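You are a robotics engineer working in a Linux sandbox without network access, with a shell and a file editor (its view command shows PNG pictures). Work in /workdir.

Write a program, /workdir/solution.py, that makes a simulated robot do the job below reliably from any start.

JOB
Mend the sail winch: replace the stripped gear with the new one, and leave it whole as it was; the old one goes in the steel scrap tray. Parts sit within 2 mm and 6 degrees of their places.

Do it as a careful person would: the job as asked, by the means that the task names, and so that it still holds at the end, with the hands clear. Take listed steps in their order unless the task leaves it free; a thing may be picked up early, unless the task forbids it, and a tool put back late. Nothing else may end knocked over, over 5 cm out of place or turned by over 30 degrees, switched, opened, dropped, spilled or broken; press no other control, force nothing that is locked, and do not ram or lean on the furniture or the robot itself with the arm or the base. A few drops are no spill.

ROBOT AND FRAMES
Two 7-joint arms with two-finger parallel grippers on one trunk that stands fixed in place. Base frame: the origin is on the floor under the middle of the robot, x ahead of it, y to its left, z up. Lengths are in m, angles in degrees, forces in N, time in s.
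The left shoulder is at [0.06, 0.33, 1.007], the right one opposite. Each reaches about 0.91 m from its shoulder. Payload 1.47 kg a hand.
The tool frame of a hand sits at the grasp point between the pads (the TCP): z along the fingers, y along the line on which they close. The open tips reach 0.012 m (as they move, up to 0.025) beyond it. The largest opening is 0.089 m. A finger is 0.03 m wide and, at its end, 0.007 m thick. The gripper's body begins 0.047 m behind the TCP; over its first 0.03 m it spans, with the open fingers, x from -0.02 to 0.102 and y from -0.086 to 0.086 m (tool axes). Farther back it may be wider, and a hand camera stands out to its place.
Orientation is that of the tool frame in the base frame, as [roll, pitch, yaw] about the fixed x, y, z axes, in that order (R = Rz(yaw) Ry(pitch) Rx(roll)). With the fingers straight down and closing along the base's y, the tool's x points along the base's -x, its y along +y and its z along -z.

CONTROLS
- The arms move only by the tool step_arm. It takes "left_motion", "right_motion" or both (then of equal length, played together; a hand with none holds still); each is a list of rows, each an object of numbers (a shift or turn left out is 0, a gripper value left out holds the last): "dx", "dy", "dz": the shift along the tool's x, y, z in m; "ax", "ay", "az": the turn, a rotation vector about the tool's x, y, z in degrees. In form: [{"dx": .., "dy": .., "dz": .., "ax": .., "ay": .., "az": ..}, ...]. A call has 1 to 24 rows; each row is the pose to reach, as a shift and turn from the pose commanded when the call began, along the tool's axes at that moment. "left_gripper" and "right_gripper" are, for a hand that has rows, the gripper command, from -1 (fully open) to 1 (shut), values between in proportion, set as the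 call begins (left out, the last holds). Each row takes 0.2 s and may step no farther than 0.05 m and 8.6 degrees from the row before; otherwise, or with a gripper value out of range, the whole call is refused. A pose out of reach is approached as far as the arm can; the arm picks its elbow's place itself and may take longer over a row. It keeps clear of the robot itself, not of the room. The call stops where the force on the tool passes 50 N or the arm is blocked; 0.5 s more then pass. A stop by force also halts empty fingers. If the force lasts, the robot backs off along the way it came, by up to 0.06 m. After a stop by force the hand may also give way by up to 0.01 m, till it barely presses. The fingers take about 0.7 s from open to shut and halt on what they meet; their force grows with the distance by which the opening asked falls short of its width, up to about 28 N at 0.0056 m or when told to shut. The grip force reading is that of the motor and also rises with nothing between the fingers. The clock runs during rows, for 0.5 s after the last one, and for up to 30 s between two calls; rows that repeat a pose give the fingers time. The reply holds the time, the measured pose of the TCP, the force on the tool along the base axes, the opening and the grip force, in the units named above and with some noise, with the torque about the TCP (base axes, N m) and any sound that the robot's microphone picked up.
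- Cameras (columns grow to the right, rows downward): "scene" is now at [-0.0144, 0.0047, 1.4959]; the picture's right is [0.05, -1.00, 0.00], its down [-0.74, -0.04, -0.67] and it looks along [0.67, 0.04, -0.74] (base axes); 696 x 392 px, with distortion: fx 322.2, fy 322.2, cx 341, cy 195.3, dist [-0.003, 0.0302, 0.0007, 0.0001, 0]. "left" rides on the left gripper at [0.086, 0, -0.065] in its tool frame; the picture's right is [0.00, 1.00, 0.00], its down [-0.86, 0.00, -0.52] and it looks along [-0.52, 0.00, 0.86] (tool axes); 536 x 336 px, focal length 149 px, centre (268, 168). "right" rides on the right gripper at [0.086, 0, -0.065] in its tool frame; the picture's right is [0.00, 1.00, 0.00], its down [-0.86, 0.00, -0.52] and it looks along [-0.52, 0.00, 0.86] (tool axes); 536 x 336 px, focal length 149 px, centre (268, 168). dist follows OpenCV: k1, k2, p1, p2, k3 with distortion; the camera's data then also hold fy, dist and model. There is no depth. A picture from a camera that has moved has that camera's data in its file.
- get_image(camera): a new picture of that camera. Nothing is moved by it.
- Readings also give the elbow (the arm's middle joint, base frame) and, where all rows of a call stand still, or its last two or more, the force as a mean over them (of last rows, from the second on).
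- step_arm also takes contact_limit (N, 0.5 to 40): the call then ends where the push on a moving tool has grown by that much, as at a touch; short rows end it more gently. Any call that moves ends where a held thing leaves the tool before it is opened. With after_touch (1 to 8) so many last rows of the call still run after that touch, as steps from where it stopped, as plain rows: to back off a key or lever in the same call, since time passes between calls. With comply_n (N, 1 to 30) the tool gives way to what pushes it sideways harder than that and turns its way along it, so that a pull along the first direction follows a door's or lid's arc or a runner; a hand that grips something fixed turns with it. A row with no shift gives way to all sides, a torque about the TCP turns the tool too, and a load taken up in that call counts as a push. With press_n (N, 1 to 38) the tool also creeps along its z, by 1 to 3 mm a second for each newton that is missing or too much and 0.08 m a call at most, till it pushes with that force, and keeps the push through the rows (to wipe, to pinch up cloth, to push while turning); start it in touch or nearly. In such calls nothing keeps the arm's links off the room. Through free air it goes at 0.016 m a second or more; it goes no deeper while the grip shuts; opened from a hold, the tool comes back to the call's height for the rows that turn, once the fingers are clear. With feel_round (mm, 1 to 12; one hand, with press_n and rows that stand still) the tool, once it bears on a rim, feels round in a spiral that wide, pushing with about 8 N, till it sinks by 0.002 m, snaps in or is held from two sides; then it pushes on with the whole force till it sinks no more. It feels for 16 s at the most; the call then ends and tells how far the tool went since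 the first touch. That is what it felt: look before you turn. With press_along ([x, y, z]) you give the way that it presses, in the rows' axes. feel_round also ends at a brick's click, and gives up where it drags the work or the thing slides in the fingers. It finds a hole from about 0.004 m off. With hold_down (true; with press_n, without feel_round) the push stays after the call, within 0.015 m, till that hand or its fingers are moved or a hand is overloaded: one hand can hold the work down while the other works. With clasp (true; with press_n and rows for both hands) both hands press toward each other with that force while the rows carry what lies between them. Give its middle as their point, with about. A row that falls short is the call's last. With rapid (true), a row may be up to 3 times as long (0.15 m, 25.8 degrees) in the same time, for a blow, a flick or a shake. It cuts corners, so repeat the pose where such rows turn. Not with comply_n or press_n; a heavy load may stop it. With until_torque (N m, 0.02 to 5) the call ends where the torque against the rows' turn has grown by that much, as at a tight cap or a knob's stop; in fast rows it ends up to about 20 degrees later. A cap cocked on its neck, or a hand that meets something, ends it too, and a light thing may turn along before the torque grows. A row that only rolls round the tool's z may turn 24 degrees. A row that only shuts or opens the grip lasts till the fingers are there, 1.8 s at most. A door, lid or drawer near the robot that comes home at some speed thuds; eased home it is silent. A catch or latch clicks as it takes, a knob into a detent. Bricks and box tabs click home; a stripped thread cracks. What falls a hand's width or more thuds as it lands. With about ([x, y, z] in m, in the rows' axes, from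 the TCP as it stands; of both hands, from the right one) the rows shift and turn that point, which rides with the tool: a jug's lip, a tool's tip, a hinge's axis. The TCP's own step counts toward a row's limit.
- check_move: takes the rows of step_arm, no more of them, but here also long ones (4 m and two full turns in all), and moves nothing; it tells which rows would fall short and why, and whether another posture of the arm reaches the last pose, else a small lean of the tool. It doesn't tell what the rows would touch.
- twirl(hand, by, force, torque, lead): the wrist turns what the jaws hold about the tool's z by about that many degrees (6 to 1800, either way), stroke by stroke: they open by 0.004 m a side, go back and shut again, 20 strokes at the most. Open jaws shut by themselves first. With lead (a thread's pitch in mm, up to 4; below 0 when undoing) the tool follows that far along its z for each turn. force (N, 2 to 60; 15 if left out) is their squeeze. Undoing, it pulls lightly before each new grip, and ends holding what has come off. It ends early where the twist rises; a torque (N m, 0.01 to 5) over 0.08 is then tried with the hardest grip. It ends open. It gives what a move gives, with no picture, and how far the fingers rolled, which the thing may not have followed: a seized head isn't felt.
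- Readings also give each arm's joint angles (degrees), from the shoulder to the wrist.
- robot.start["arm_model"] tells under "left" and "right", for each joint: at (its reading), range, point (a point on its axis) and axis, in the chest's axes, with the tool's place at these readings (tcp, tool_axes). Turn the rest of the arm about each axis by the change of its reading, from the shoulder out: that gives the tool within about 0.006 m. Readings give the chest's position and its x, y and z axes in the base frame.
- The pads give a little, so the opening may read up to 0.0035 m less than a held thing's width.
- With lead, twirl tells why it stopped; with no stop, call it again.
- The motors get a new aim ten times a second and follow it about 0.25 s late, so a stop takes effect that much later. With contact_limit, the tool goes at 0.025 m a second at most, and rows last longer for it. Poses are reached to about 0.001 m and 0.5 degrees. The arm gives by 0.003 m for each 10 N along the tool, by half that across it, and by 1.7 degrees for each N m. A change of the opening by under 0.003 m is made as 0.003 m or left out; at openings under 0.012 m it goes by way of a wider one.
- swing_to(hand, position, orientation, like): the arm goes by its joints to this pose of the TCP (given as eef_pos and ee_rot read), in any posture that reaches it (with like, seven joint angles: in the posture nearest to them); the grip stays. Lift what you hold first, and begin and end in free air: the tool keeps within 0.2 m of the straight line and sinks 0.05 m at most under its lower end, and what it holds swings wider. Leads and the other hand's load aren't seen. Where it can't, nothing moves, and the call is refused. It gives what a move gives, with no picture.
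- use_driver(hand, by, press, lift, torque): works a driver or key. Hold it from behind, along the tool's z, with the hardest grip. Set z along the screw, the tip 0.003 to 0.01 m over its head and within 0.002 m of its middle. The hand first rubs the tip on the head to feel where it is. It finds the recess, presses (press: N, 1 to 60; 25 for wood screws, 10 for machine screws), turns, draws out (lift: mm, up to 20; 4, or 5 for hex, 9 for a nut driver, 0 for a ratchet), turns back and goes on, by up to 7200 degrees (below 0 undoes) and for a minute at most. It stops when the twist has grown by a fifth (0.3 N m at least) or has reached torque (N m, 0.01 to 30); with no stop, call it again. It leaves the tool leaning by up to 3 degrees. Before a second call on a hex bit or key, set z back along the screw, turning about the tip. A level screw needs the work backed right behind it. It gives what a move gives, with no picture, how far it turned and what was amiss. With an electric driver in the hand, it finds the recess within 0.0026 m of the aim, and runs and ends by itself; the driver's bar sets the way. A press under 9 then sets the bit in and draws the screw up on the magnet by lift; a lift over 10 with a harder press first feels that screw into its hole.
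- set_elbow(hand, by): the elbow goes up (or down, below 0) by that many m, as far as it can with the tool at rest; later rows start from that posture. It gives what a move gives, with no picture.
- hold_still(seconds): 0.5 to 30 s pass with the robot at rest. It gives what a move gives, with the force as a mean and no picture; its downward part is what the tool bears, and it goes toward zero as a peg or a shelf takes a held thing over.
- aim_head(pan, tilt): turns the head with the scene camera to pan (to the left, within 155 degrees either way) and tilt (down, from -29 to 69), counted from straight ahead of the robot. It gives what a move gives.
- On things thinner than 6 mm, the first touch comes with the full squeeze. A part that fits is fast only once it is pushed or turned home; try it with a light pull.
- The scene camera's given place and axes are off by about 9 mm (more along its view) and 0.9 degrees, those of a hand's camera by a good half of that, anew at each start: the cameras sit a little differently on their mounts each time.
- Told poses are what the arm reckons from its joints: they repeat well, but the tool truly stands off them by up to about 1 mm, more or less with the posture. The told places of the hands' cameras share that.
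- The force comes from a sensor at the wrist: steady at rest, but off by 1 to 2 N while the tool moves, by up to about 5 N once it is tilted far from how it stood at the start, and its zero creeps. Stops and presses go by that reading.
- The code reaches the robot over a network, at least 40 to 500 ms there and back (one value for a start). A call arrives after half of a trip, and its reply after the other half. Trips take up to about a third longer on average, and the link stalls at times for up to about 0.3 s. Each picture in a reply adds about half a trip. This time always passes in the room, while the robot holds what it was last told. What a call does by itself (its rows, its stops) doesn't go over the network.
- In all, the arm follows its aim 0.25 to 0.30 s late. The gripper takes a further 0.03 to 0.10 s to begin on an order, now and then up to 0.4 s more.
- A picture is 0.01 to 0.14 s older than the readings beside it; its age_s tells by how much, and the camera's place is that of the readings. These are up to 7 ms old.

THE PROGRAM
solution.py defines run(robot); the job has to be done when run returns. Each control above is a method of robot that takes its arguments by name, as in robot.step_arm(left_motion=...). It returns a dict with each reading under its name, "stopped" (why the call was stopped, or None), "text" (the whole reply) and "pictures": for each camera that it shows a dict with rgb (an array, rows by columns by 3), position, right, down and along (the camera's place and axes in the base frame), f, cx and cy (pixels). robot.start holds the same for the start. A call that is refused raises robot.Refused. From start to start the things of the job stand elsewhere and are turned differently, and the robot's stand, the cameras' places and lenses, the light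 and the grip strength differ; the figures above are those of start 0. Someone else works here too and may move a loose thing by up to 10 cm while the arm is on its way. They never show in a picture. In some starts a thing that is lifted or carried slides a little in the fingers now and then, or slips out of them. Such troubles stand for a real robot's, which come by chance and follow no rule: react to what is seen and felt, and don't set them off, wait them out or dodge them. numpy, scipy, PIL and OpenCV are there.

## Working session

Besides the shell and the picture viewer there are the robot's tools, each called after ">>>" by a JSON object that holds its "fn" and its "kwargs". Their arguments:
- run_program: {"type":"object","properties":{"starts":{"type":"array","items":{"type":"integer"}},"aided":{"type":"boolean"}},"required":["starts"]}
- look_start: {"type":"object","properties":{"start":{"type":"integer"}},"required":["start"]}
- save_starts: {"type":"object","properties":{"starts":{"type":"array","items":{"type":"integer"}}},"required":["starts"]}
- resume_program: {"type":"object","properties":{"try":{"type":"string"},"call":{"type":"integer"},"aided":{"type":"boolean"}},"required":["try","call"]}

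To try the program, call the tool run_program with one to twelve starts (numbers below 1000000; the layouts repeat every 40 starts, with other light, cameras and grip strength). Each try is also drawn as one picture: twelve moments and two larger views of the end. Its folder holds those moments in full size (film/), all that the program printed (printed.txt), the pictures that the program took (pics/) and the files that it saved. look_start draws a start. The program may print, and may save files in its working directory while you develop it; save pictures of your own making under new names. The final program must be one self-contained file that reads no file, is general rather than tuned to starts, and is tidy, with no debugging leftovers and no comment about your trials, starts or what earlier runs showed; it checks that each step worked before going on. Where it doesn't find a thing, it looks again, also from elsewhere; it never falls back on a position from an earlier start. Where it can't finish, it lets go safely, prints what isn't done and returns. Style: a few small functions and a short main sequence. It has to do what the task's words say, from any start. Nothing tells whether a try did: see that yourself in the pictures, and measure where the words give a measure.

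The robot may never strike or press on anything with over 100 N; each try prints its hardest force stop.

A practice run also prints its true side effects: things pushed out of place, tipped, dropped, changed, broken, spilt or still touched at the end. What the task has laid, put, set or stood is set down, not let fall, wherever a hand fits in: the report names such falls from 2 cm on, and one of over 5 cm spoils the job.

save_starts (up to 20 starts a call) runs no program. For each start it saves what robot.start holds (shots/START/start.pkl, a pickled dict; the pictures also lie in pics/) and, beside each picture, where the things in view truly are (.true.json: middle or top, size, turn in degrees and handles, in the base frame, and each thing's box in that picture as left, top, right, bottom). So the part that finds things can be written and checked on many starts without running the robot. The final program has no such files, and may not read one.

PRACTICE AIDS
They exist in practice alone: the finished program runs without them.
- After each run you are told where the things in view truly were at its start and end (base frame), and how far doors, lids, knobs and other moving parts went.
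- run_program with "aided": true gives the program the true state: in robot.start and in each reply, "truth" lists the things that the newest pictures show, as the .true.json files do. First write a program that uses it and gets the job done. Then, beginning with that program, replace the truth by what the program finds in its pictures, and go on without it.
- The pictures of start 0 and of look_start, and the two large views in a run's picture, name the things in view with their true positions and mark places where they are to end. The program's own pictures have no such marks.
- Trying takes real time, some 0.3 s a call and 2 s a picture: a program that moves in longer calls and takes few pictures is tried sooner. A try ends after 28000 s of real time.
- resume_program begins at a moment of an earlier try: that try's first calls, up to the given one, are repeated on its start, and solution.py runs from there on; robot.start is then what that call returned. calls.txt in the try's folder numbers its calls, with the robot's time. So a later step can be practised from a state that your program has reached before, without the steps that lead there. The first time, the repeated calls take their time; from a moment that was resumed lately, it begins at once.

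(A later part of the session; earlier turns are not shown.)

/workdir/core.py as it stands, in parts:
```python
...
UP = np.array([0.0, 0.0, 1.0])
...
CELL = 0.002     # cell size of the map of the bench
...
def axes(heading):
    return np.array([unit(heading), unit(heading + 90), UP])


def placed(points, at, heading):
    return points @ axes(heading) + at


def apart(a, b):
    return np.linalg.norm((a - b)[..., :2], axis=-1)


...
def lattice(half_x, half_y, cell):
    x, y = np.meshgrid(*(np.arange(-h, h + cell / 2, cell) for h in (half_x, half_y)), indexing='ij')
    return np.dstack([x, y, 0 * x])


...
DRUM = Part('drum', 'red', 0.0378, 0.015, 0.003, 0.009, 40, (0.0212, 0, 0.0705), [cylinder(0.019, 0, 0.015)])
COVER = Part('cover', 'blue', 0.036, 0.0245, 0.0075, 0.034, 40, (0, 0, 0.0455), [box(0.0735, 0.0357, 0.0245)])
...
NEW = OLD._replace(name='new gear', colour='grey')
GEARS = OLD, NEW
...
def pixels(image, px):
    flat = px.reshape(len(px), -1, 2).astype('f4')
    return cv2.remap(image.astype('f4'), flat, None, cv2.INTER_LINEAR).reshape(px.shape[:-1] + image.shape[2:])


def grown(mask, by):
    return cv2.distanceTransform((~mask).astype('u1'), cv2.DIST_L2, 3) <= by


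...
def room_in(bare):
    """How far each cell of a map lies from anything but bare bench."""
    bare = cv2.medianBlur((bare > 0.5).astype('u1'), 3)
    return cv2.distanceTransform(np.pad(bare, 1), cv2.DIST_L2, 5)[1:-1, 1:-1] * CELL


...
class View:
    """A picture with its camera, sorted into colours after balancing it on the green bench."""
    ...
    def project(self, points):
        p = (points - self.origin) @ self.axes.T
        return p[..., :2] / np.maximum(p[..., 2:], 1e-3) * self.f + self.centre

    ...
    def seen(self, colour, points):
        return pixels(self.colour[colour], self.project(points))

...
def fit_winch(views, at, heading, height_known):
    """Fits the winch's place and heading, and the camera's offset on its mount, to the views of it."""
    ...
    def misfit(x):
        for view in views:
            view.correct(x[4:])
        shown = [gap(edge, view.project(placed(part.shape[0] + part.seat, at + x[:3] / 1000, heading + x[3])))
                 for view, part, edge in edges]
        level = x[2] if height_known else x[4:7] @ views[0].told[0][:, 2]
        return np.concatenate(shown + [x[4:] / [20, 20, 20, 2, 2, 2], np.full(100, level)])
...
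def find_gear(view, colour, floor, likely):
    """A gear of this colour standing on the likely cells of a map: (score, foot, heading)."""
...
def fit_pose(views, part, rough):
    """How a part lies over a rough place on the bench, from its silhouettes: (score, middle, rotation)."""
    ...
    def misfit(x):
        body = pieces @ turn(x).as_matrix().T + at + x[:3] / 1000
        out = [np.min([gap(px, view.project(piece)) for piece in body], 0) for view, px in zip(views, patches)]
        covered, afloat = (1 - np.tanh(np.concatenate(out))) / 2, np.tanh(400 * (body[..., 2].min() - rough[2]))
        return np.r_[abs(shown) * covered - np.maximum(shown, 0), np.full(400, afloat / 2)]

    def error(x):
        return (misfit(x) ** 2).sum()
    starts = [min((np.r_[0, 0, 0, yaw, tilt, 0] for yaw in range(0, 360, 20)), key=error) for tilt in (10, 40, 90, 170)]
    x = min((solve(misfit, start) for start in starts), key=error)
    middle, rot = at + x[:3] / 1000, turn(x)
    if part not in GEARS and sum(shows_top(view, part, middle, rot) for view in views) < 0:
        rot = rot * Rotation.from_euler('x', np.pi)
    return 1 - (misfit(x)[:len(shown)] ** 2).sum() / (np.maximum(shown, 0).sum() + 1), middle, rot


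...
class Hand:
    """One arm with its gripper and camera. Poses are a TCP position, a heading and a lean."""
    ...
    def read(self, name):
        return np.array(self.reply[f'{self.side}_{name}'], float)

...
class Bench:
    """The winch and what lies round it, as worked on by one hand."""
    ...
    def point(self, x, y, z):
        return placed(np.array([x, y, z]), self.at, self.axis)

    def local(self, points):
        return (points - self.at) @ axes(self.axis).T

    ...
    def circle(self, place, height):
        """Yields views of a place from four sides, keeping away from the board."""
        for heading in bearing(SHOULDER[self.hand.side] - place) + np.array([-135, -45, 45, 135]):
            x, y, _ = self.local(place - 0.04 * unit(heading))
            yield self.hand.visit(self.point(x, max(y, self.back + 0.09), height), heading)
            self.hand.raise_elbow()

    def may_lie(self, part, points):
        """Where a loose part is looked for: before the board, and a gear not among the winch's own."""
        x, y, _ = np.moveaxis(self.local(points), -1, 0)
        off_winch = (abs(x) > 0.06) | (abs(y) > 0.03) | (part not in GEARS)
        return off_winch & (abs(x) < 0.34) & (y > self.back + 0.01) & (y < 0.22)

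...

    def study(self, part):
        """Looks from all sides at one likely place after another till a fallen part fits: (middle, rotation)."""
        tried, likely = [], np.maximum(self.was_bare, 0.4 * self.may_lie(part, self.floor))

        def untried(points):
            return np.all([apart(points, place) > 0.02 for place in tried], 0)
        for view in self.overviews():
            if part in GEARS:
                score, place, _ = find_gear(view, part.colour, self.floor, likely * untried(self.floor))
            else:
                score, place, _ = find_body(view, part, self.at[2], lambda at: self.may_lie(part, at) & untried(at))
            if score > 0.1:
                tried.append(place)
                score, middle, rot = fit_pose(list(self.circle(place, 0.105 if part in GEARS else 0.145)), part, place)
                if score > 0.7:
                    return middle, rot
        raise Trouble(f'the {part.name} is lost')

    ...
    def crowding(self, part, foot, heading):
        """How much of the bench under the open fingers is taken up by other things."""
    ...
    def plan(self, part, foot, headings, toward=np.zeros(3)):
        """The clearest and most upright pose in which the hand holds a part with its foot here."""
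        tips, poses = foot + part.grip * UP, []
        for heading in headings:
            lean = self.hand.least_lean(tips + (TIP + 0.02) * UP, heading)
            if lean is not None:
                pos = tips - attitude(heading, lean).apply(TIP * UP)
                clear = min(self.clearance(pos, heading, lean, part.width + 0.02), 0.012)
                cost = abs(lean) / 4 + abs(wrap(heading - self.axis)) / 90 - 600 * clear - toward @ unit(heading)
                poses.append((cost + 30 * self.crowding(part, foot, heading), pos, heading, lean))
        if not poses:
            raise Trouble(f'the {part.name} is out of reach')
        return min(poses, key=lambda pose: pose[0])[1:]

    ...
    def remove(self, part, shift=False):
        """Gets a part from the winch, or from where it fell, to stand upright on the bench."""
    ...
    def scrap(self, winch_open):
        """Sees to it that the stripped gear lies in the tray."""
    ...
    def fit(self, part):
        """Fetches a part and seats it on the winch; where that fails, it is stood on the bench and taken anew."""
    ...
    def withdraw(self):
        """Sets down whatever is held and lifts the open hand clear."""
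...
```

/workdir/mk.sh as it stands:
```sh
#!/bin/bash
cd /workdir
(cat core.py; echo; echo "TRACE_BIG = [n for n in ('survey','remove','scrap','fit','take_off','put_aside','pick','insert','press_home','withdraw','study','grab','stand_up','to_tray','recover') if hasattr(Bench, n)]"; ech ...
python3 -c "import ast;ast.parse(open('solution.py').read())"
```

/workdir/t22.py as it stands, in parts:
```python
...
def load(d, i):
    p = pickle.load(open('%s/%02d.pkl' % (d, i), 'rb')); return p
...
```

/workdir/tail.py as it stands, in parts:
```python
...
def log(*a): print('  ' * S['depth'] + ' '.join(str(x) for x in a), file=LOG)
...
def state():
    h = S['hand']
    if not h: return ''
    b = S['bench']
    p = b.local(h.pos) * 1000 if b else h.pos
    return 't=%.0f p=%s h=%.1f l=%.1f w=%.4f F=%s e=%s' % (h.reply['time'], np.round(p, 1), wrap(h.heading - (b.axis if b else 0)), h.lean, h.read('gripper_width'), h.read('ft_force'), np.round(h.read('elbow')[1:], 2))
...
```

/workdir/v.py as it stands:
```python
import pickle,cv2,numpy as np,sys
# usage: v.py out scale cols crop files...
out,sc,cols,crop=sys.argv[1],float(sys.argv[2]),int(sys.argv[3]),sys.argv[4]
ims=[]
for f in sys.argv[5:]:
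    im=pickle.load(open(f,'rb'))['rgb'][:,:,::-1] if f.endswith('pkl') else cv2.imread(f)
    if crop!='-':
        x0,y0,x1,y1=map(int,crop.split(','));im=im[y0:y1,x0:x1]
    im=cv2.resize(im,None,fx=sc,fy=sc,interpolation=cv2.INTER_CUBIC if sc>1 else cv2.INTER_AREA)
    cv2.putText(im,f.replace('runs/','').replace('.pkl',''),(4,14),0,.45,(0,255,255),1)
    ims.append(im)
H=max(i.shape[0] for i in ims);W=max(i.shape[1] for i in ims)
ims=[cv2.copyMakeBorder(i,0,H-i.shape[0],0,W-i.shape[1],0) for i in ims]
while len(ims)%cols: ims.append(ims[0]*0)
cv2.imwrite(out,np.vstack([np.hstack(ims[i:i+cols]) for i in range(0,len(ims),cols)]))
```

>>> {"fn": "run_program", "kwargs": {"starts": [212,213,214,215,216,217,218,219,220,221,222,223]}}

```text
start 212: the program ran to its end; ended at 382 s after 212 calls; force stops 0; side effects: none; picture: runs/043_start212/film.png
truly, at the start (base frame, m): new gear middle [0.59, -0.3, 0.767], turned -63.0 degrees; gear cover middle [0.655, -0.13, 0.798], turned -90.0 degrees; winch drum middle [0.655, -0.109, 0.818], turned -90.0 degrees; steel scrap tray top [0.565, -0.135, 0.744], turned -9.0 degrees; battery hatch middle [0.582, 0.209, 0.751], turned -90.0 degrees; steel scrap tray middle [0.565, -0.135, 0.75], turned -9.0 degrees; crystal holder middle [0.695, 0.167, 0.761], turned -90.0 degrees; crystal block middle [0.695, 0.167, 0.748], turned -90.0 degrees; radio module middle [0.69, 0.235, 0.754], turned -90.0 degrees; peg block middle [0.59, -0.3, 0.755], turned -63.0 degrees; leaflet middle [0.874, -0.061, 0.873], turned -97.0 degrees
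truly, at the end (base frame, m): new gear middle [0.749, -0.191, 0.751], turned -164.0 degrees; gear cover middle [0.673, -0.263, 0.752], turned -86.0 degrees; winch drum middle [0.564, -0.03, 0.747], turned -77.0 degrees; stripped gear middle [0.566, -0.134, 0.751], turned 167.0 degrees; steel scrap tray top [0.565, -0.135, 0.744], turned -9.0 degrees; peg block middle [0.591, -0.3, 0.755], turned -63.0 degrees; steel scrap tray middle [0.565, -0.135, 0.75], turned -9.0 degrees; leaflet middle [0.874, -0.061, 0.873], turned -97.0 degrees
Stopped: the new gear is lost. Not done: fit the new gear, refit the cover, refit the drum, check the tray.

start 213: the program ran to its end; ended at 281 s after 195 calls; force stops 0; side effects: none; picture: runs/043_start213/film.png
truly, at the start (base frame, m): new gear middle [0.597, -0.225, 0.767], turned -115.0 degrees; gear cover middle [0.655, -0.13, 0.798], turned -90.0 degrees; winch drum middle [0.655, -0.109, 0.818], turned -90.0 degrees; steel scrap tray top [0.675, 0.03, 0.744], turned -90.0 degrees; peg block middle [0.597, -0.225, 0.755], turned -115.0 degrees; battery hatch middle [0.582, 0.209, 0.751], turned -90.0 degrees; steel scrap tray middle [0.675, 0.03, 0.75], turned -90.0 degrees
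truly, at the end (base frame, m): new gear middle [0.655, -0.127, 0.796], turned -114.0 degrees; gear cover middle [0.655, -0.13, 0.798], turned -90.0 degrees; winch drum middle [0.655, -0.109, 0.818], turned -90.0 degrees; stripped gear middle [0.675, 0.032, 0.751], turned -60.0 degrees; steel scrap tray top [0.675, 0.03, 0.744], turned -90.0 degrees; peg block middle [0.596, -0.225, 0.755], turned -115.0 degrees; steel scrap tray middle [0.675, 0.03, 0.75], turned -90.0 degrees; leaflet middle [0.879, -0.106, 0.873], turned -96.0 degrees; crystal holder middle [0.695, 0.167, 0.761], turned -90.0 degrees; crystal block middle [0.695, 0.167, 0.748], turned -90.0 degrees; battery hatch middle [0.582, 0.209, 0.751], turned -90.0 degrees; radio module middle [0.69, 0.235, 0.754], turned -90.0 degrees

start 214: the program ran to its end; ended at 285 s after 199 calls; force stops 0; side effects: none; picture: runs/043_start214/film.png
truly, at the start (base frame, m): new gear middle [0.638, -0.215, 0.767], turned -62.0 degrees; gear cover middle [0.705, -0.08, 0.798], turned -90.0 degrees; winch drum middle [0.705, -0.059, 0.818], turned -90.0 degrees; steel scrap tray top [0.725, 0.08, 0.744], turned -90.0 degrees; battery hatch middle [0.632, 0.259, 0.751], turned -90.0 degrees
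truly, at the end (base frame, m): new gear middle [0.705, -0.077, 0.796], turned -64.0 degrees; gear cover middle [0.705, -0.08, 0.798], turned -90.0 degrees; winch drum middle [0.705, -0.059, 0.818], turned -90.0 degrees; stripped gear middle [0.726, 0.08, 0.751], turned 16.0 degrees; steel scrap tray top [0.725, 0.08, 0.744], turned -90.0 degrees; peg block middle [0.637, -0.215, 0.755], turned -62.0 degrees; leaflet middle [0.901, -0.103, 0.873], turned -97.0 degrees; steel scrap tray middle [0.725, 0.08, 0.75], turned -90.0 degrees; crystal holder middle [0.745, 0.217, 0.761], turned -90.0 degrees; crystal block middle [0.745, 0.217, 0.748], turned -90.0 degrees; battery hatch middle [0.632, 0.259, 0.751], turned -90.0 degrees; radio module middle [0.74, 0.285, 0.754], turned -90.0 degrees

start 215: the program ran to its end; ended at 348 s after 206 calls; force stops 0; side effects: none; picture: runs/043_start215/film.png
truly, at the start (base frame, m): new gear middle [0.677, -0.319, 0.767], turned -68.0 degrees; gear cover middle [0.655, -0.18, 0.798], turned -90.0 degrees; winch drum middle [0.655, -0.159, 0.818], turned -90.0 degrees; steel scrap tray top [0.675, -0.02, 0.744], turned -90.0 degrees; battery hatch middle [0.582, 0.159, 0.751], turned -90.0 degrees; crystal holder middle [0.695, 0.117, 0.761], turned -90.0 degrees; steel scrap tray middle [0.675, -0.02, 0.75], turned -90.0 degrees; crystal block middle [0.695, 0.117, 0.748], turned -90.0 degrees; radio module middle [0.69, 0.185, 0.754], turned -90.0 degrees; cream radio set middle [0.701, 0.355, 0.787], turned -90.0 degrees
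truly, at the end (base frame, m): new gear middle [0.655, -0.177, 0.796], turned -71.0 degrees; gear cover middle [0.655, -0.18, 0.798], turned -90.0 degrees; winch drum middle [0.655, -0.159, 0.818], turned -96.0 degrees; stripped gear middle [0.675, -0.018, 0.751], turned -61.0 degrees; steel scrap tray top [0.675, -0.02, 0.744], turned -90.0 degrees; peg block middle [0.677, -0.319, 0.755], turned -68.0 degrees; leaflet middle [0.854, -0.173, 0.873], turned -90.0 degrees; steel scrap tray middle [0.675, -0.02, 0.75], turned -90.0 degrees; crystal holder middle [0.695, 0.117, 0.761], turned -90.0 degrees; crystal block middle [0.695, 0.117, 0.748], turned -90.0 degrees; battery hatch middle [0.582, 0.159, 0.751], turned -90.0 degrees; radio module middle [0.69, 0.185, 0.754], turned -90.0 degrees

start 216: the program ran to its end; ended at 300 s after 219 calls; force stops 0; side effects: none; picture: runs/043_start216/film.png
truly, at the start (base frame, m): new gear middle [0.572, -0.178, 0.767], turned -80.0 degrees; gear cover middle [0.655, -0.13, 0.798], turned -90.0 degrees; winch drum middle [0.655, -0.109, 0.818], turned -90.0 degrees; steel scrap tray top [0.675, 0.03, 0.744], turned -90.0 degrees; peg block middle [0.572, -0.178, 0.755], turned -80.0 degrees; battery hatch middle [0.582, 0.209, 0.751], turned -90.0 degrees
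truly, at the end (base frame, m): new gear middle [0.655, -0.127, 0.796], turned -36.0 degrees; gear cover middle [0.655, -0.13, 0.798], turned -90.0 degrees; winch drum middle [0.655, -0.109, 0.818], turned -89.0 degrees; stripped gear middle [0.676, 0.033, 0.751], turned -60.0 degrees; steel scrap tray top [0.675, 0.03, 0.744], turned -90.0 degrees; peg block middle [0.571, -0.178, 0.755], turned -81.0 degrees; steel scrap tray middle [0.675, 0.03, 0.75], turned -90.0 degrees; leaflet middle [0.863, -0.148, 0.873], turned -95.0 degrees; crystal holder middle [0.695, 0.167, 0.761], turned -90.0 degrees; crystal block middle [0.695, 0.167, 0.748], turned -90.0 degrees; battery hatch middle [0.582, 0.209, 0.751], turned -90.0 degrees; radio module middle [0.69, 0.235, 0.754], turned -90.0 degrees

start 217: the program ran to its end; ended at 364 s after 199 calls; force stops 0; side effects: none; picture: runs/043_start217/film.png
truly, at the start (base frame, m): new gear middle [0.612, -0.137, 0.767], turned -107.0 degrees; gear cover middle [0.705, -0.08, 0.798], turned -90.0 degrees; winch drum middle [0.705, -0.059, 0.818], turned -90.0 degrees; steel scrap tray top [0.725, 0.08, 0.744], turned -90.0 degrees; battery hatch middle [0.632, 0.259, 0.751], turned -90.0 degrees; peg block middle [0.612, -0.137, 0.755], turned -107.0 degrees; crystal holder middle [0.745, 0.217, 0.761], turned -90.0 degrees; steel scrap tray middle [0.725, 0.08, 0.75], turned -90.0 degrees; crystal block middle [0.745, 0.217, 0.748], turned -90.0 degrees; radio module middle [0.74, 0.285, 0.754], turned -90.0 degrees
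truly, at the end (base frame, m): new gear middle [0.705, -0.077, 0.796], turned -107.0 degrees; gear cover middle [0.705, -0.08, 0.798], turned -90.0 degrees; winch drum middle [0.705, -0.059, 0.818], turned -90.0 degrees; stripped gear middle [0.726, 0.08, 0.751], turned -4.0 degrees; steel scrap tray top [0.725, 0.08, 0.744], turned -90.0 degrees; peg block middle [0.612, -0.138, 0.755], turned -107.0 degrees; steel scrap tray middle [0.725, 0.08, 0.75], turned -90.0 degrees; leaflet middle [0.92, -0.147, 0.873], turned -89.0 degrees; crystal holder middle [0.745, 0.217, 0.761], turned -90.0 degrees; crystal block middle [0.745, 0.217, 0.748], turned -90.0 degrees; battery hatch middle [0.632, 0.259, 0.751], turned -90.0 degrees; radio module middle [0.74, 0.285, 0.754], turned -90.0 degrees

start 218: the program ran to its end; ended at 358 s after 212 calls; force stops 0; side effects: none; picture: runs/043_start218/film.png
truly, at the start (base frame, m): new gear middle [0.557, -0.166, 0.767], turned -117.0 degrees; gear cover middle [0.655, -0.03, 0.798], turned -90.0 degrees; winch drum middle [0.655, -0.009, 0.818], turned -90.0 degrees; steel scrap tray top [0.729, 0.044, 0.744], turned -87.0 degrees; peg block middle [0.557, -0.166, 0.755], turned -117.0 degrees; battery hatch middle [0.582, 0.309, 0.751], turned -90.0 degrees; crystal holder middle [0.695, 0.267, 0.761], turned -90.0 degrees; crystal block middle [0.695, 0.267, 0.748], turned -90.0 degrees; radio module middle [0.69, 0.335, 0.754], turned -90.0 degrees
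truly, at the end (base frame, m): new gear middle [0.655, -0.027, 0.796], turned -117.0 degrees; gear cover middle [0.655, -0.03, 0.798], turned -90.0 degrees; winch drum middle [0.655, -0.009, 0.818], turned -90.0 degrees; stripped gear middle [0.729, 0.045, 0.751], turned 15.0 degrees; steel scrap tray top [0.729, 0.044, 0.744], turned -87.0 degrees; steel scrap tray middle [0.729, 0.044, 0.75], turned -87.0 degrees; peg block middle [0.557, -0.166, 0.755], turned -117.0 degrees; leaflet middle [0.897, -0.002, 0.873], turned -90.0 degrees; crystal holder middle [0.695, 0.267, 0.761], turned -90.0 degrees; crystal block middle [0.695, 0.267, 0.748], turned -90.0 degrees; battery hatch middle [0.582, 0.309, 0.751], turned -90.0 degrees; radio module middle [0.69, 0.335, 0.754], turned -90.0 degrees

start 219: the program ran to its end; ended at 281 s after 205 calls; force stops 0; side effects: none; picture: runs/043_start219/film.png
truly, at the start (base frame, m): new gear middle [0.726, 0.204, 0.767], turned -70.0 degrees; gear cover middle [0.626, 0.3, 0.798], turned -45.0 degrees; winch drum middle [0.611, 0.315, 0.818], turned -45.0 degrees; steel scrap tray top [0.574, 0.218, 0.744], turned 77.0 degrees; battery hatch middle [0.335, 0.489, 0.751], turned -45.0 degrees; crystal holder middle [0.444, 0.539, 0.761], turned -45.0 degrees; radio module middle [0.393, 0.583, 0.754], turned -45.0 degrees; crystal block middle [0.444, 0.539, 0.748], turned -45.0 degrees; steel scrap tray middle [0.574, 0.218, 0.75], turned 77.0 degrees; cream radio set middle [0.28, 0.711, 0.787], turned -45.0 degrees
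truly, at the end (base frame, m): gear cover middle [0.626, 0.3, 0.798], turned -45.0 degrees; winch drum middle [0.611, 0.315, 0.818], turned -45.0 degrees; stripped gear middle [0.575, 0.219, 0.751], turned -107.0 degrees; steel scrap tray top [0.574, 0.218, 0.744], turned 77.0 degrees; steel scrap tray middle [0.574, 0.218, 0.75], turned 77.0 degrees; peg block middle [0.726, 0.204, 0.755], turned -70.0 degrees; leaflet middle [0.795, 0.456, 0.873], turned -46.0 degrees; door middle [0.475, -0.546, 0.999], turned to 0.0 degrees (shut 0.0, open 100.0); crystal holder middle [0.444, 0.539, 0.761], turned -45.0 degrees; crystal block middle [0.444, 0.539, 0.748], turned -45.0 degrees; battery hatch middle [0.335, 0.489, 0.751], turned -45.0 degrees; radio module middle [0.393, 0.583, 0.754], turned -45.0 degrees
truly, parts that move: door turns from 0 (shut) to 100 (open) degrees: 0 at the start, 0 to 0 on the way, 0 at the end

start 220: the program ran to its end; ended at 313 s after 209 calls; force stops 0; side effects: none; picture: runs/043_start220/film.png
truly, at the start (base frame, m): new gear middle [0.676, -0.22, 0.767], turned -73.0 degrees; gear cover middle [0.655, -0.03, 0.798], turned -90.0 degrees; winch drum middle [0.655, -0.009, 0.818], turned -90.0 degrees; steel scrap tray top [0.667, 0.089, 0.744], turned 171.0 degrees; battery hatch middle [0.582, 0.309, 0.751], turned -90.0 degrees; peg block middle [0.676, -0.22, 0.755], turned -73.0 degrees; steel scrap tray middle [0.667, 0.089, 0.75], turned 171.0 degrees; crystal holder middle [0.695, 0.267, 0.761], turned -90.0 degrees; crystal block middle [0.695, 0.267, 0.748], turned -90.0 degrees; radio module middle [0.69, 0.335, 0.754], turned -90.0 degrees
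truly, at the end (base frame, m): new gear middle [0.655, -0.027, 0.796], turned -74.0 degrees; gear cover middle [0.655, -0.03, 0.798], turned -90.0 degrees; winch drum middle [0.655, -0.009, 0.818], turned -90.0 degrees; stripped gear middle [0.669, 0.089, 0.751], turned 45.0 degrees; steel scrap tray top [0.667, 0.089, 0.744], turned 171.0 degrees; steel scrap tray middle [0.667, 0.089, 0.75], turned 171.0 degrees; peg block middle [0.677, -0.22, 0.755], turned -73.0 degrees; leaflet middle [0.872, -0.109, 0.873], turned -96.0 degrees; crystal holder middle [0.695, 0.267, 0.761], turned -90.0 degrees; crystal block middle [0.695, 0.267, 0.748], turned -90.0 degrees; battery hatch middle [0.582, 0.309, 0.751], turned -90.0 degrees; radio module middle [0.69, 0.335, 0.754], turned -90.0 degrees

start 221: the program ran to its end; ended at 329 s after 213 calls; force stops 0; side effects: none; picture: runs/043_start221/film.png
truly, at the start (base frame, m): new gear middle [0.65, -0.232, 0.767], turned -80.0 degrees; gear cover middle [0.655, -0.08, 0.798], turned -90.0 degrees; winch drum middle [0.655, -0.059, 0.818], turned -90.0 degrees; steel scrap tray top [0.562, -0.089, 0.744], turned -156.0 degrees; steel scrap tray middle [0.562, -0.089, 0.75], turned -156.0 degrees; peg block middle [0.65, -0.232, 0.755], turned -80.0 degrees; battery hatch middle [0.582, 0.259, 0.751], turned -90.0 degrees
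truly, at the end (base frame, m): new gear middle [0.655, -0.077, 0.796], turned -78.0 degrees; gear cover middle [0.655, -0.08, 0.798], turned -90.0 degrees; winch drum middle [0.655, -0.059, 0.818], turned -90.0 degrees; stripped gear middle [0.562, -0.089, 0.751], turned -180.0 degrees; steel scrap tray top [0.562, -0.089, 0.744], turned -156.0 degrees; steel scrap tray middle [0.562, -0.089, 0.75], turned -156.0 degrees; peg block middle [0.65, -0.233, 0.755], turned -80.0 degrees; leaflet middle [0.862, -0.075, 0.873], turned -88.0 degrees; crystal holder middle [0.695, 0.217, 0.761], turned -90.0 degrees; crystal block middle [0.695, 0.217, 0.748], turned -90.0 degrees; battery hatch middle [0.582, 0.259, 0.751], turned -90.0 degrees; radio module middle [0.69, 0.285, 0.754], turned -90.0 degrees

start 222: the program ran to its end; ended at 329 s after 236 calls; force stops 0; side effects: none; picture: runs/043_start222/film.png
truly, at the start (base frame, m): new gear middle [0.627, -0.278, 0.767], turned -83.0 degrees; gear cover middle [0.655, -0.08, 0.798], turned -90.0 degrees; winch drum middle [0.655, -0.059, 0.818], turned -90.0 degrees; steel scrap tray top [0.675, 0.08, 0.744], turned -90.0 degrees; peg block middle [0.627, -0.278, 0.755], turned -83.0 degrees; battery hatch middle [0.582, 0.259, 0.751], turned -90.0 degrees
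truly, at the end (base frame, m): new gear middle [0.655, -0.077, 0.796], turned -73.0 degrees; gear cover middle [0.655, -0.08, 0.798], turned -90.0 degrees; winch drum middle [0.655, -0.059, 0.818], turned -100.0 degrees; stripped gear middle [0.675, 0.081, 0.751], turned 30.0 degrees; steel scrap tray top [0.675, 0.08, 0.744], turned -90.0 degrees; steel scrap tray middle [0.675, 0.08, 0.75], turned -90.0 degrees; leaflet middle [0.865, -0.025, 0.873], turned -100.0 degrees; peg block middle [0.628, -0.278, 0.755], turned -83.0 degrees; crystal holder middle [0.695, 0.217, 0.761], turned -90.0 degrees; crystal block middle [0.695, 0.217, 0.748], turned -90.0 degrees; battery hatch middle [0.582, 0.259, 0.751], turned -90.0 degrees; radio module middle [0.69, 0.285, 0.754], turned -90.0 degrees

start 223: the program ran to its end; ended at 315 s after 208 calls; force stops 0; side effects: none; picture: runs/043_start223/film.png
truly, at the start (base frame, m): new gear middle [0.625, -0.201, 0.767], turned -120.0 degrees; gear cover middle [0.705, -0.08, 0.798], turned -90.0 degrees; winch drum middle [0.705, -0.059, 0.818], turned -90.0 degrees; steel scrap tray top [0.725, 0.08, 0.744], turned -90.0 degrees; peg block middle [0.625, -0.201, 0.755], turned -120.0 degrees
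truly, at the end (base frame, m): new gear middle [0.705, -0.077, 0.796], turned -120.0 degrees; gear cover middle [0.705, -0.08, 0.798], turned -90.0 degrees; winch drum middle [0.705, -0.059, 0.818], turned -91.0 degrees; stripped gear middle [0.728, 0.081, 0.751], turned 14.0 degrees; steel scrap tray top [0.725, 0.08, 0.744], turned -90.0 degrees; peg block middle [0.624, -0.201, 0.755], turned -120.0 degrees; steel scrap tray middle [0.725, 0.08, 0.75], turned -90.0 degrees; leaflet middle [0.912, -0.175, 0.873], turned -81.0 degrees; crystal holder middle [0.745, 0.217, 0.761], turned -90.0 degrees; crystal block middle [0.745, 0.217, 0.748], turned -90.0 degrees; battery hatch middle [0.632, 0.259, 0.751], turned -90.0 degrees; radio module middle [0.74, 0.285, 0.754], turned -90.0 degrees
```

```bash
cd /workdir && ls runs/043_start212/pics | grep -c png; ls runs/043_start212/pics | grep png | tr '\n' ' '; grep -n get_image runs/043_start212/calls.txt | awk '{printf "%s:%s ", $1, $2}'
```

```text
52
000_left.png 000_right.png 000_scene.png 004_right.png 006_right.png 009_right.png 011_right.png 014_right.png 016_right.png 018_right.png 027_right.png 059_right.png 085_right.png 092_right.png 094_right.png 098_right.png 102_right.png 105_right.png 109_right.png 128_right.png 131_right.png 140_right.png 143_right.png 145_right.png 147_right.png 149_right.png 158_right.png 164_right.png 167_right.png 170_right.png 173_right.png 177_right.png 181_right.png 184_right.png 187_right.png 190_right.png 194_right.png 199_right.png 202_right.png 205_right.png 208_right.png 211_right.png 217_right.png 220_right.png 223_right.png 226_right.png 229_right.png 234_right.png 237_right.png 240_right.png 244_right.png 247_right.png 3:3:8.3 5:5:11.5 7:7:15.2 9:9:17.1 11:11:20.7 13:13:22.8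 15:15:24.7 22:22:36.9 47:47:77.4 68:68:111.1 73:73:122.4 75:75:127.1 78:78:132.4 81:81:137.0 84:84:141.8 87:87:148.8 103:103:178.9 106:106:181.8 114:114:196.5 116:116:198.2 118:118:201.8 120:120:204.7 122:122:206.0 130:130:218.8 135:135:230.3 137:137:234.7 140:140:239.6 143:143:244.4 146:146:249.3 150:150:260.5 152:152:264.4 155:155:269.3 158:158:273.9 161:161:278.4 166:166:291.4 168:168:295.1 171:171:299.9 174:174:304.7 177:177:309.6 182:182:326.2 184:184:328.5 187:187:333.4 190:190:338.2 193:193:342.9 197:197:351.1 200:200:359.2 203:203:363.9 206:206:368.7 209:209:373.3 
```

View /workdir/runs/043_start212/film.png

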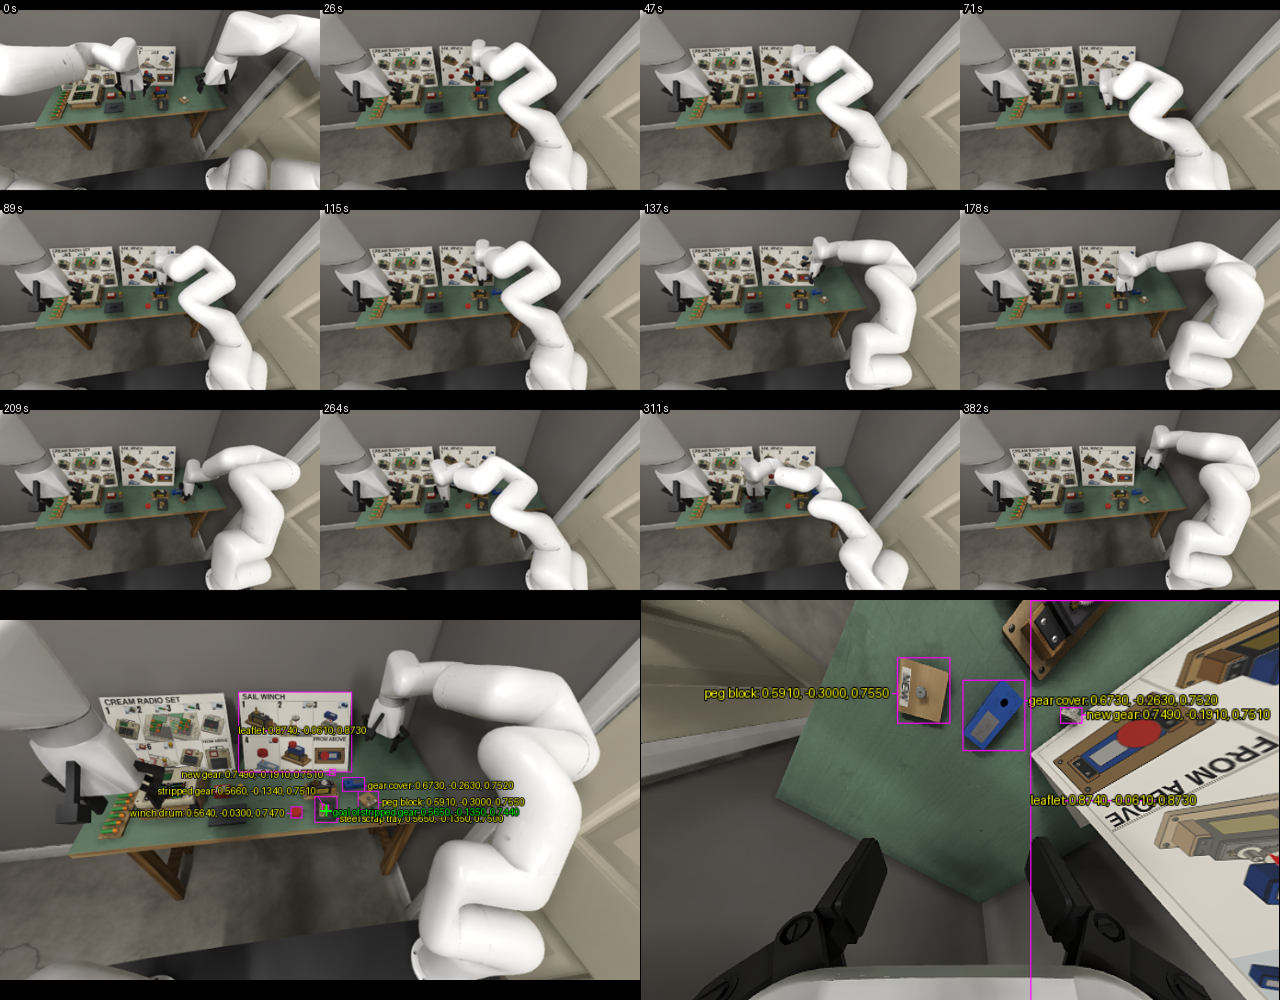

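```bash
cd /workdir && cat runs/043_start212/pics/158_right.json | head -30 | tr -d '\n ' | cut -c1-500; echo; cat > t26.py <<'EOF'
import json, sys, glob
from PIL import Image
from core import *
np.set_printoptions(precision=3, suppress=True, linewidth=200)
D = 'runs/043_start212/pics/'
def pic(n):
    j = json.load(open(D + '%03d_right.json' % n)); j['rgb'] = np.array(Image.open(D + '%03d_right.png' % n).convert('RGB')); return j
views = [View(pic(n)) for n in (6, 9, 11, 14, 16, 18)]
at, axis, mount = fit_winch(views, np.array([0.655, -0.13, 0.74]), 90, True)
b = Bench(None, at); b.axis = axis
b.floor = placed(lattice(0.34, 0.22, CELL), at, axis)
bare = np.max([v.seen('green', b.floor) for v in views], axis=0)
b.back = b.local(b.floor[0, np.argmax(bare[145:195].mean(0) > 0.5)])[1]
b.was_bare = room_in(bare) > 0.005
g = np.array([0.749, -0.191, 0.74])
print('back', b.back, 'gear local', b.local(g), 'was_bare', b.was_bare.flat[apart(b.floor, g).argmin()], 'may', b.may_lie(NEW, g))
likely = np.maximum(b.was_bare, 0.4 * b.may_lie(NEW, b.floor))
for n in (158, 164, 177, 194, 211, 217, 229, 234):
    v = View(pic(n), mount)
    s, p, _ = find_gear(v, 'grey', b.floor, likely)
    s2, p2, _ = find_gear(v, 'grey', b.floor, likely * (apart(b.floor, g) < 0.025))
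    print(n, 'cam', b.local(v.origin), 'best %.2f' % s, b.local(p), 'at gear %.2f' % s2, b.local(p2), v.project(g + 0.011 * UP).round())
EOF
python3 t26.py; python3 v.py m.png 1.2 2 - runs/043_start212/pics/{158,164,177,229}_right.png
```

```text
{"position":[0.7019,-0.1308,1.025],"right":[-0.0002,-1.0,-0.0024],"down":[-0.8569,-0.0011,0.5156],"along":[-0.5156,0.0021,-0.8569],"f":148.7,"cx":268.0,"cy":168.0,"age_s":0.097}

back -0.11400000000000006 gear local [-0.06  -0.094 -0.   ] was_bare True may True
158 cam [-0.003 -0.045  0.284] best 0.61 [-0.062 -0.092  0.   ] at gear 0.61 [-0.062 -0.092  0.   ] [308.  37.]
164 cam [-0.003 -0.046  0.284] best 0.60 [-0.062 -0.092  0.   ] at gear 0.60 [-0.062 -0.092  0.   ] [308.  36.]
177 cam [0.009 0.044 0.169] best 0.60 [-0.062 -0.088  0.   ] at gear 0.60 [-0.062 -0.088  0.   ] [280. 202.]
194 cam [0.281 0.226 0.169] best 0.55 [-0.054  0.05   0.   ] at gear 0.28 [-0.062 -0.104  0.   ] [103. 265.]
211 cam [0.295 0.164 0.168] best 0.64 [0.036 0.058 0.   ] at gear 0.39 [-0.046 -0.074  0.   ] [ 87. 254.]
217 cam [-0.034  0.082  0.284] best 0.56 [0.28  0.044 0.   ] at gear 0.55 [-0.062 -0.09   0.   ] [148.  58.]
229 cam [0.124 0.052 0.169] best 0.54 [ 0.322 -0.142  0.   ] at gear 0.35 [-0.054 -0.07   0.   ] [202. 226.]
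234 cam [0.035 0.075 0.285] best 0.63 [-0.234 -0.09   0.   ] at gear 0.61 [-0.062 -0.09   0.   ] [357. 135.]
```

View /workdir/m.png

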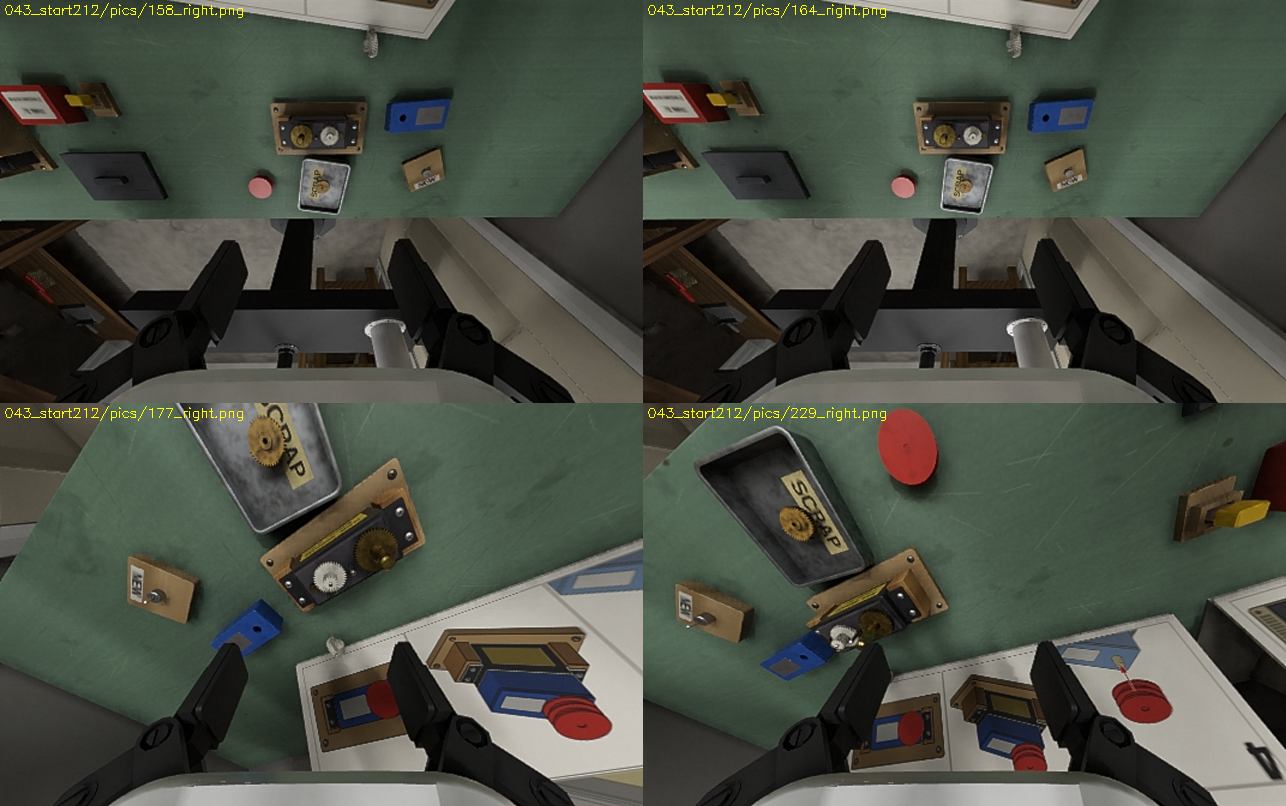

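```bash
cd /workdir && cat >> t26.py <<'EOF'
import pickle, time
pickle.dump(dict(at=b.at, axis=b.axis, mount=mount, back=b.back, was_bare=b.was_bare), open('st212.pkl', 'wb'))
def over_bare(view):
    px = np.dstack(np.meshgrid(*map(np.arange, view.rgb.shape[1::-1])))
    ray = np.dstack([(px - view.centre) / view.f, np.ones(px.shape[:2])]) @ view.axes
    hit = view.origin + ray * (b.at[2] - view.origin[2]) / np.minimum(ray[..., 2:], -1e-3)
    return pixels(b.was_bare, (b.local(hit) - b.local(b.floor[0, 0]))[..., 1::-1] / CELL) > 0.5
for ns, place in (((167, 170, 173, 177), (-0.062, -0.092)), ((184, 187, 190, 194), None), ((202, 205, 208, 211), None), ((220, 223, 226, 229), None), ((237, 240, 244, 247), None)):
    if place is None:
        v = View(pic({184: 181, 202: 199, 220: 217, 237: 234}[ns[0]]), mount)
        tried = globals().setdefault('tried', [g])
        s, p, _ = find_gear(v, 'grey', b.floor, likely * np.all([apart(b.floor, t) > 0.02 for t in tried], 0)); tried.append(p)
    else: p = b.point(*place, 0)
    for masked in (0, 1):
        vs = [View(pic(n), mount) for n in ns]
        if masked:
            for v in vs: v.colour['grey'] &= over_bare(v)
        s, m, r = fit_pose(vs, NEW, p)
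        print(ns[0], b.local(p), 'masked', masked, 'score %.2f' % s, b.local(m), (r.apply(UP) @ axes(b.axis).T))
EOF
python3 t26.py | tail -10; python3 v.py m.png 1.2 2 - runs/043_start212/pics/{167,170,173,177}_right.png
```

```text
167 [-0.062 -0.092  0.   ] masked 0 score 0.52 [-0.065 -0.113  0.023] [0.032 0.443 0.896]
167 [-0.062 -0.092  0.   ] masked 1 score 0.94 [-0.062 -0.093  0.011] [-0.948 -0.315  0.052]
184 [0.276 0.102 0.   ] masked 0 score 0.38 [0.297 0.091 0.021] [ 0.122 -0.056 -0.991]
184 [0.276 0.102 0.   ] masked 1 score 0.60 [0.286 0.102 0.009] [-0.315  0.011  0.949]
202 [0.284 0.04  0.   ] masked 0 score 0.39 [0.307 0.048 0.009] [-0.234  0.061  0.97 ]
202 [0.284 0.04  0.   ] masked 1 score 0.66 [0.287 0.044 0.009] [-0.178 -0.001  0.984]
220 [ 0.07 -0.12  0.  ] masked 0 score 0.61 [ 0.091 -0.132  0.025] [-0.081  0.567  0.82 ]
220 [ 0.07 -0.12  0.  ] masked 1 score 1.00 [ 0.042 -0.137  0.009] [0.194 0.    0.981]
237 [-0.234 -0.09   0.   ] masked 0 score 0.25 [-0.203 -0.137 -0.03 ] [ 0.216  0.94  -0.264]
237 [-0.234 -0.09   0.   ] masked 1 score 1.00 [-0.202 -0.145 -0.031] [ 0.225 -0.565  0.794]
```

View /workdir/m.png

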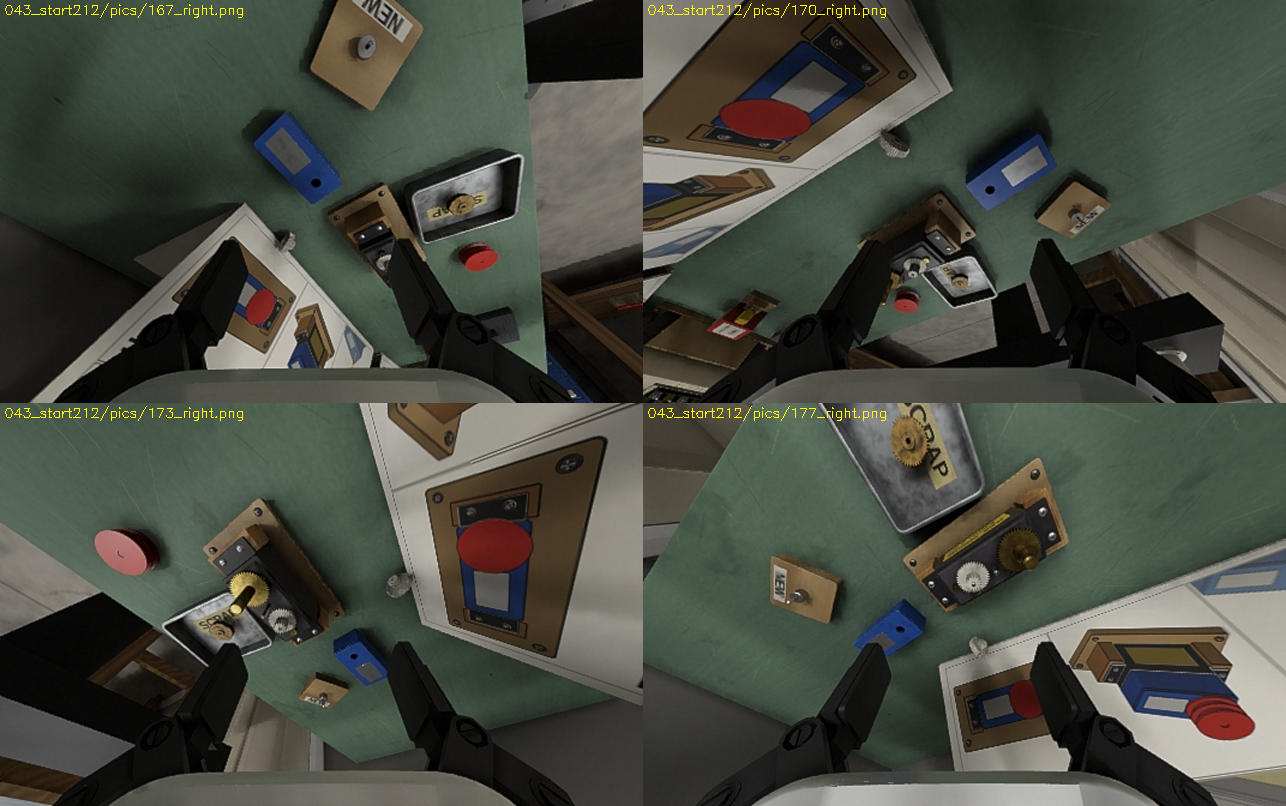

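```bash
cd /workdir && python3 - <<'EOF'
s = open('core.py').read()
def rep(a, b):
    global s
    assert s.count(a) == 1, a
    s = s.replace(a, b)
rep("    return 1 - (misfit(x)[:len(shown)] ** 2).sum() / (np.maximum(shown, 0).sum() + 1), middle, rot\n",
    "    coloured = np.maximum(shown, 0).sum()\n    return (coloured - (misfit(x)[:len(shown)] ** 2).sum()) / (coloured + 60), middle, rot\n")
rep('''                score, middle, rot = fit_pose(list(self.circle(place, 0.105 if part in GEARS else 0.145)), part, place)
                if score > 0.7:
                    return middle, rot
''', '''                views = list(self.circle(place, 0.105 if part in GEARS else 0.145))
                score, middle, rot = fit_pose(views, part, place)
                if score < 0.7:
                    score, middle, rot = fit_pose([self.only_new(near, part.colour) for near in views], part, place)
                if score > 0.7:
                    return middle, rot
''')
rep('''    def study(self, part):''', '''    def only_new(self, view, colour):
        """The view with a colour left only where the bench was bare at first, and so not on the board."""
        cells, mask = view.project(self.floor[self.was_bare]).round().astype(int), view.colour[colour] & False
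        columns, rows = cells[((cells >= 0) & (cells < mask.shape[::-1])).all(1)].T
        mask[rows, columns] = True
        view.colour[colour] &= grown(mask, 2)
        return view

    def study(self, part):''')
rep("                poses.append((cost + 30 * self.crowding(part, foot, heading), pos, heading, lean))\n",
    "                cost += 30 * self.crowding(part, foot, heading) + 40 * (clear < -0.005)\n                poses.append((cost, pos, heading, lean))\n")
open('core.py', 'w').write(s)
t = open('t26.py').read().replace("for v in vs: v.colour['grey'] &= over_bare(v)", "vs = [b.only_new(v, 'grey') for v in vs]")
open('t26.py', 'w').write(t)
import pickle, zlib, base64
blob = base64.b64encode(zlib.compress(open('st212.pkl', 'rb').read())).decode()
open('x9.py', 'w').write('''
import zlib, base64
ST = pickle.loads(zlib.decompress(base64.b64decode(%r)))
def run(robot):
    h = Hand(robot, 'right', robot.start); h.mount = ST['mount']
    b = Bench(h, ST['at']); b.axis, b.back, b.was_bare = ST['axis'], ST['back'], ST['was_bare']
    b.floor = placed(lattice(0.34, 0.22, CELL), b.at, b.axis)
    try:
        b.remove(NEW); b.fit(NEW); b.fit(COVER); b.fit(DRUM); b.scrap(False)
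    except Trouble as e: print('Stopped', e)
    b.withdraw(); log('END', state())
''' % blob)
EOF
awk 'length>120 {print FILENAME": "FNR}' core.py; python3 t26.py | tail -10; ./mk.sh && cat x9.py >> solution.py; sed -n 124,131p runs/043_start212/calls.txt
```

```text
167 [-0.062 -0.092  0.   ] masked 0 score 0.52 [-0.065 -0.113  0.023] [0.032 0.443 0.896]
167 [-0.062 -0.092  0.   ] masked 1 score 0.92 [-0.062 -0.094  0.011] [-0.564 -0.405 -0.72 ]
184 [0.276 0.102 0.   ] masked 0 score 0.38 [0.297 0.091 0.021] [ 0.122 -0.056 -0.991]
184 [0.276 0.102 0.   ] masked 1 score 0.57 [0.286 0.099 0.009] [-0.407  0.012  0.913]
202 [0.284 0.04  0.   ] masked 0 score 0.39 [0.307 0.048 0.009] [-0.234  0.061  0.97 ]
202 [0.284 0.04  0.   ] masked 1 score 0.66 [0.287 0.044 0.009] [-0.181 -0.011  0.983]
220 [ 0.07 -0.12  0.  ] masked 0 score 0.61 [ 0.091 -0.132  0.025] [-0.081  0.567  0.82 ]
220 [ 0.07 -0.12  0.  ] masked 1 score -0.00 [ 0.042 -0.137  0.009] [0.194 0.    0.981]
237 [-0.234 -0.09   0.   ] masked 0 score 0.01 [-0.203 -0.137 -0.03 ] [ 0.216  0.94  -0.264]
237 [-0.234 -0.09   0.   ] masked 1 score -0.00 [-0.202 -0.145 -0.031] [ 0.225 -0.565  0.794]
124 209.1 s step_arm
125 210.9 s step_arm
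126 212.6 s step_arm
127 213.8 s step_arm
128 215.2 s step_arm
129 218.6 s step_arm
130 218.8 s get_image
131 222.3 s step_arm
```

>>> {"fn": "resume_program", "kwargs": {"try": "043_start212", "call": 129, "aided": true}}

```text
start 212: the program ran to its end; ended at 594 s after 226 calls; force stops 0; side effects: none; picture: runs/044_start212/film.png
truly, at the start (base frame, m): new gear middle [0.59, -0.3, 0.767], turned -63.0 degrees; gear cover middle [0.655, -0.13, 0.798], turned -90.0 degrees; winch drum middle [0.655, -0.109, 0.818], turned -90.0 degrees; steel scrap tray top [0.565, -0.135, 0.744], turned -9.0 degrees; battery hatch middle [0.582, 0.209, 0.751], turned -90.0 degrees; steel scrap tray middle [0.565, -0.135, 0.75], turned -9.0 degrees; crystal holder middle [0.695, 0.167, 0.761], turned -90.0 degrees; crystal block middle [0.695, 0.167, 0.748], turned -90.0 degrees; radio module middle [0.69, 0.235, 0.754], turned -90.0 degrees; peg block middle [0.59, -0.3, 0.755], turned -63.0 degrees; leaflet middle [0.874, -0.061, 0.873], turned -97.0 degrees
truly, at the end (base frame, m): new gear middle [0.655, -0.127, 0.796], turned -166.0 degrees; gear cover middle [0.655, -0.13, 0.798], turned -90.0 degrees; winch drum middle [0.655, -0.109, 0.818], turned -77.0 degrees; stripped gear middle [0.566, -0.134, 0.751], turned 167.0 degrees; steel scrap tray top [0.565, -0.135, 0.744], turned -9.0 degrees; steel scrap tray middle [0.565, -0.135, 0.75], turned -9.0 degrees; peg block middle [0.591, -0.3, 0.755], turned -63.0 degrees; leaflet middle [0.875, -0.061, 0.873], turned -97.0 degrees; crystal holder middle [0.695, 0.167, 0.761], turned -90.0 degrees; crystal block middle [0.695, 0.167, 0.748], turned -90.0 degrees; battery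 hatch middle [0.582, 0.209, 0.751], turned -90.0 degrees; radio module middle [0.69, 0.235, 0.754], turned -90.0 degrees
```

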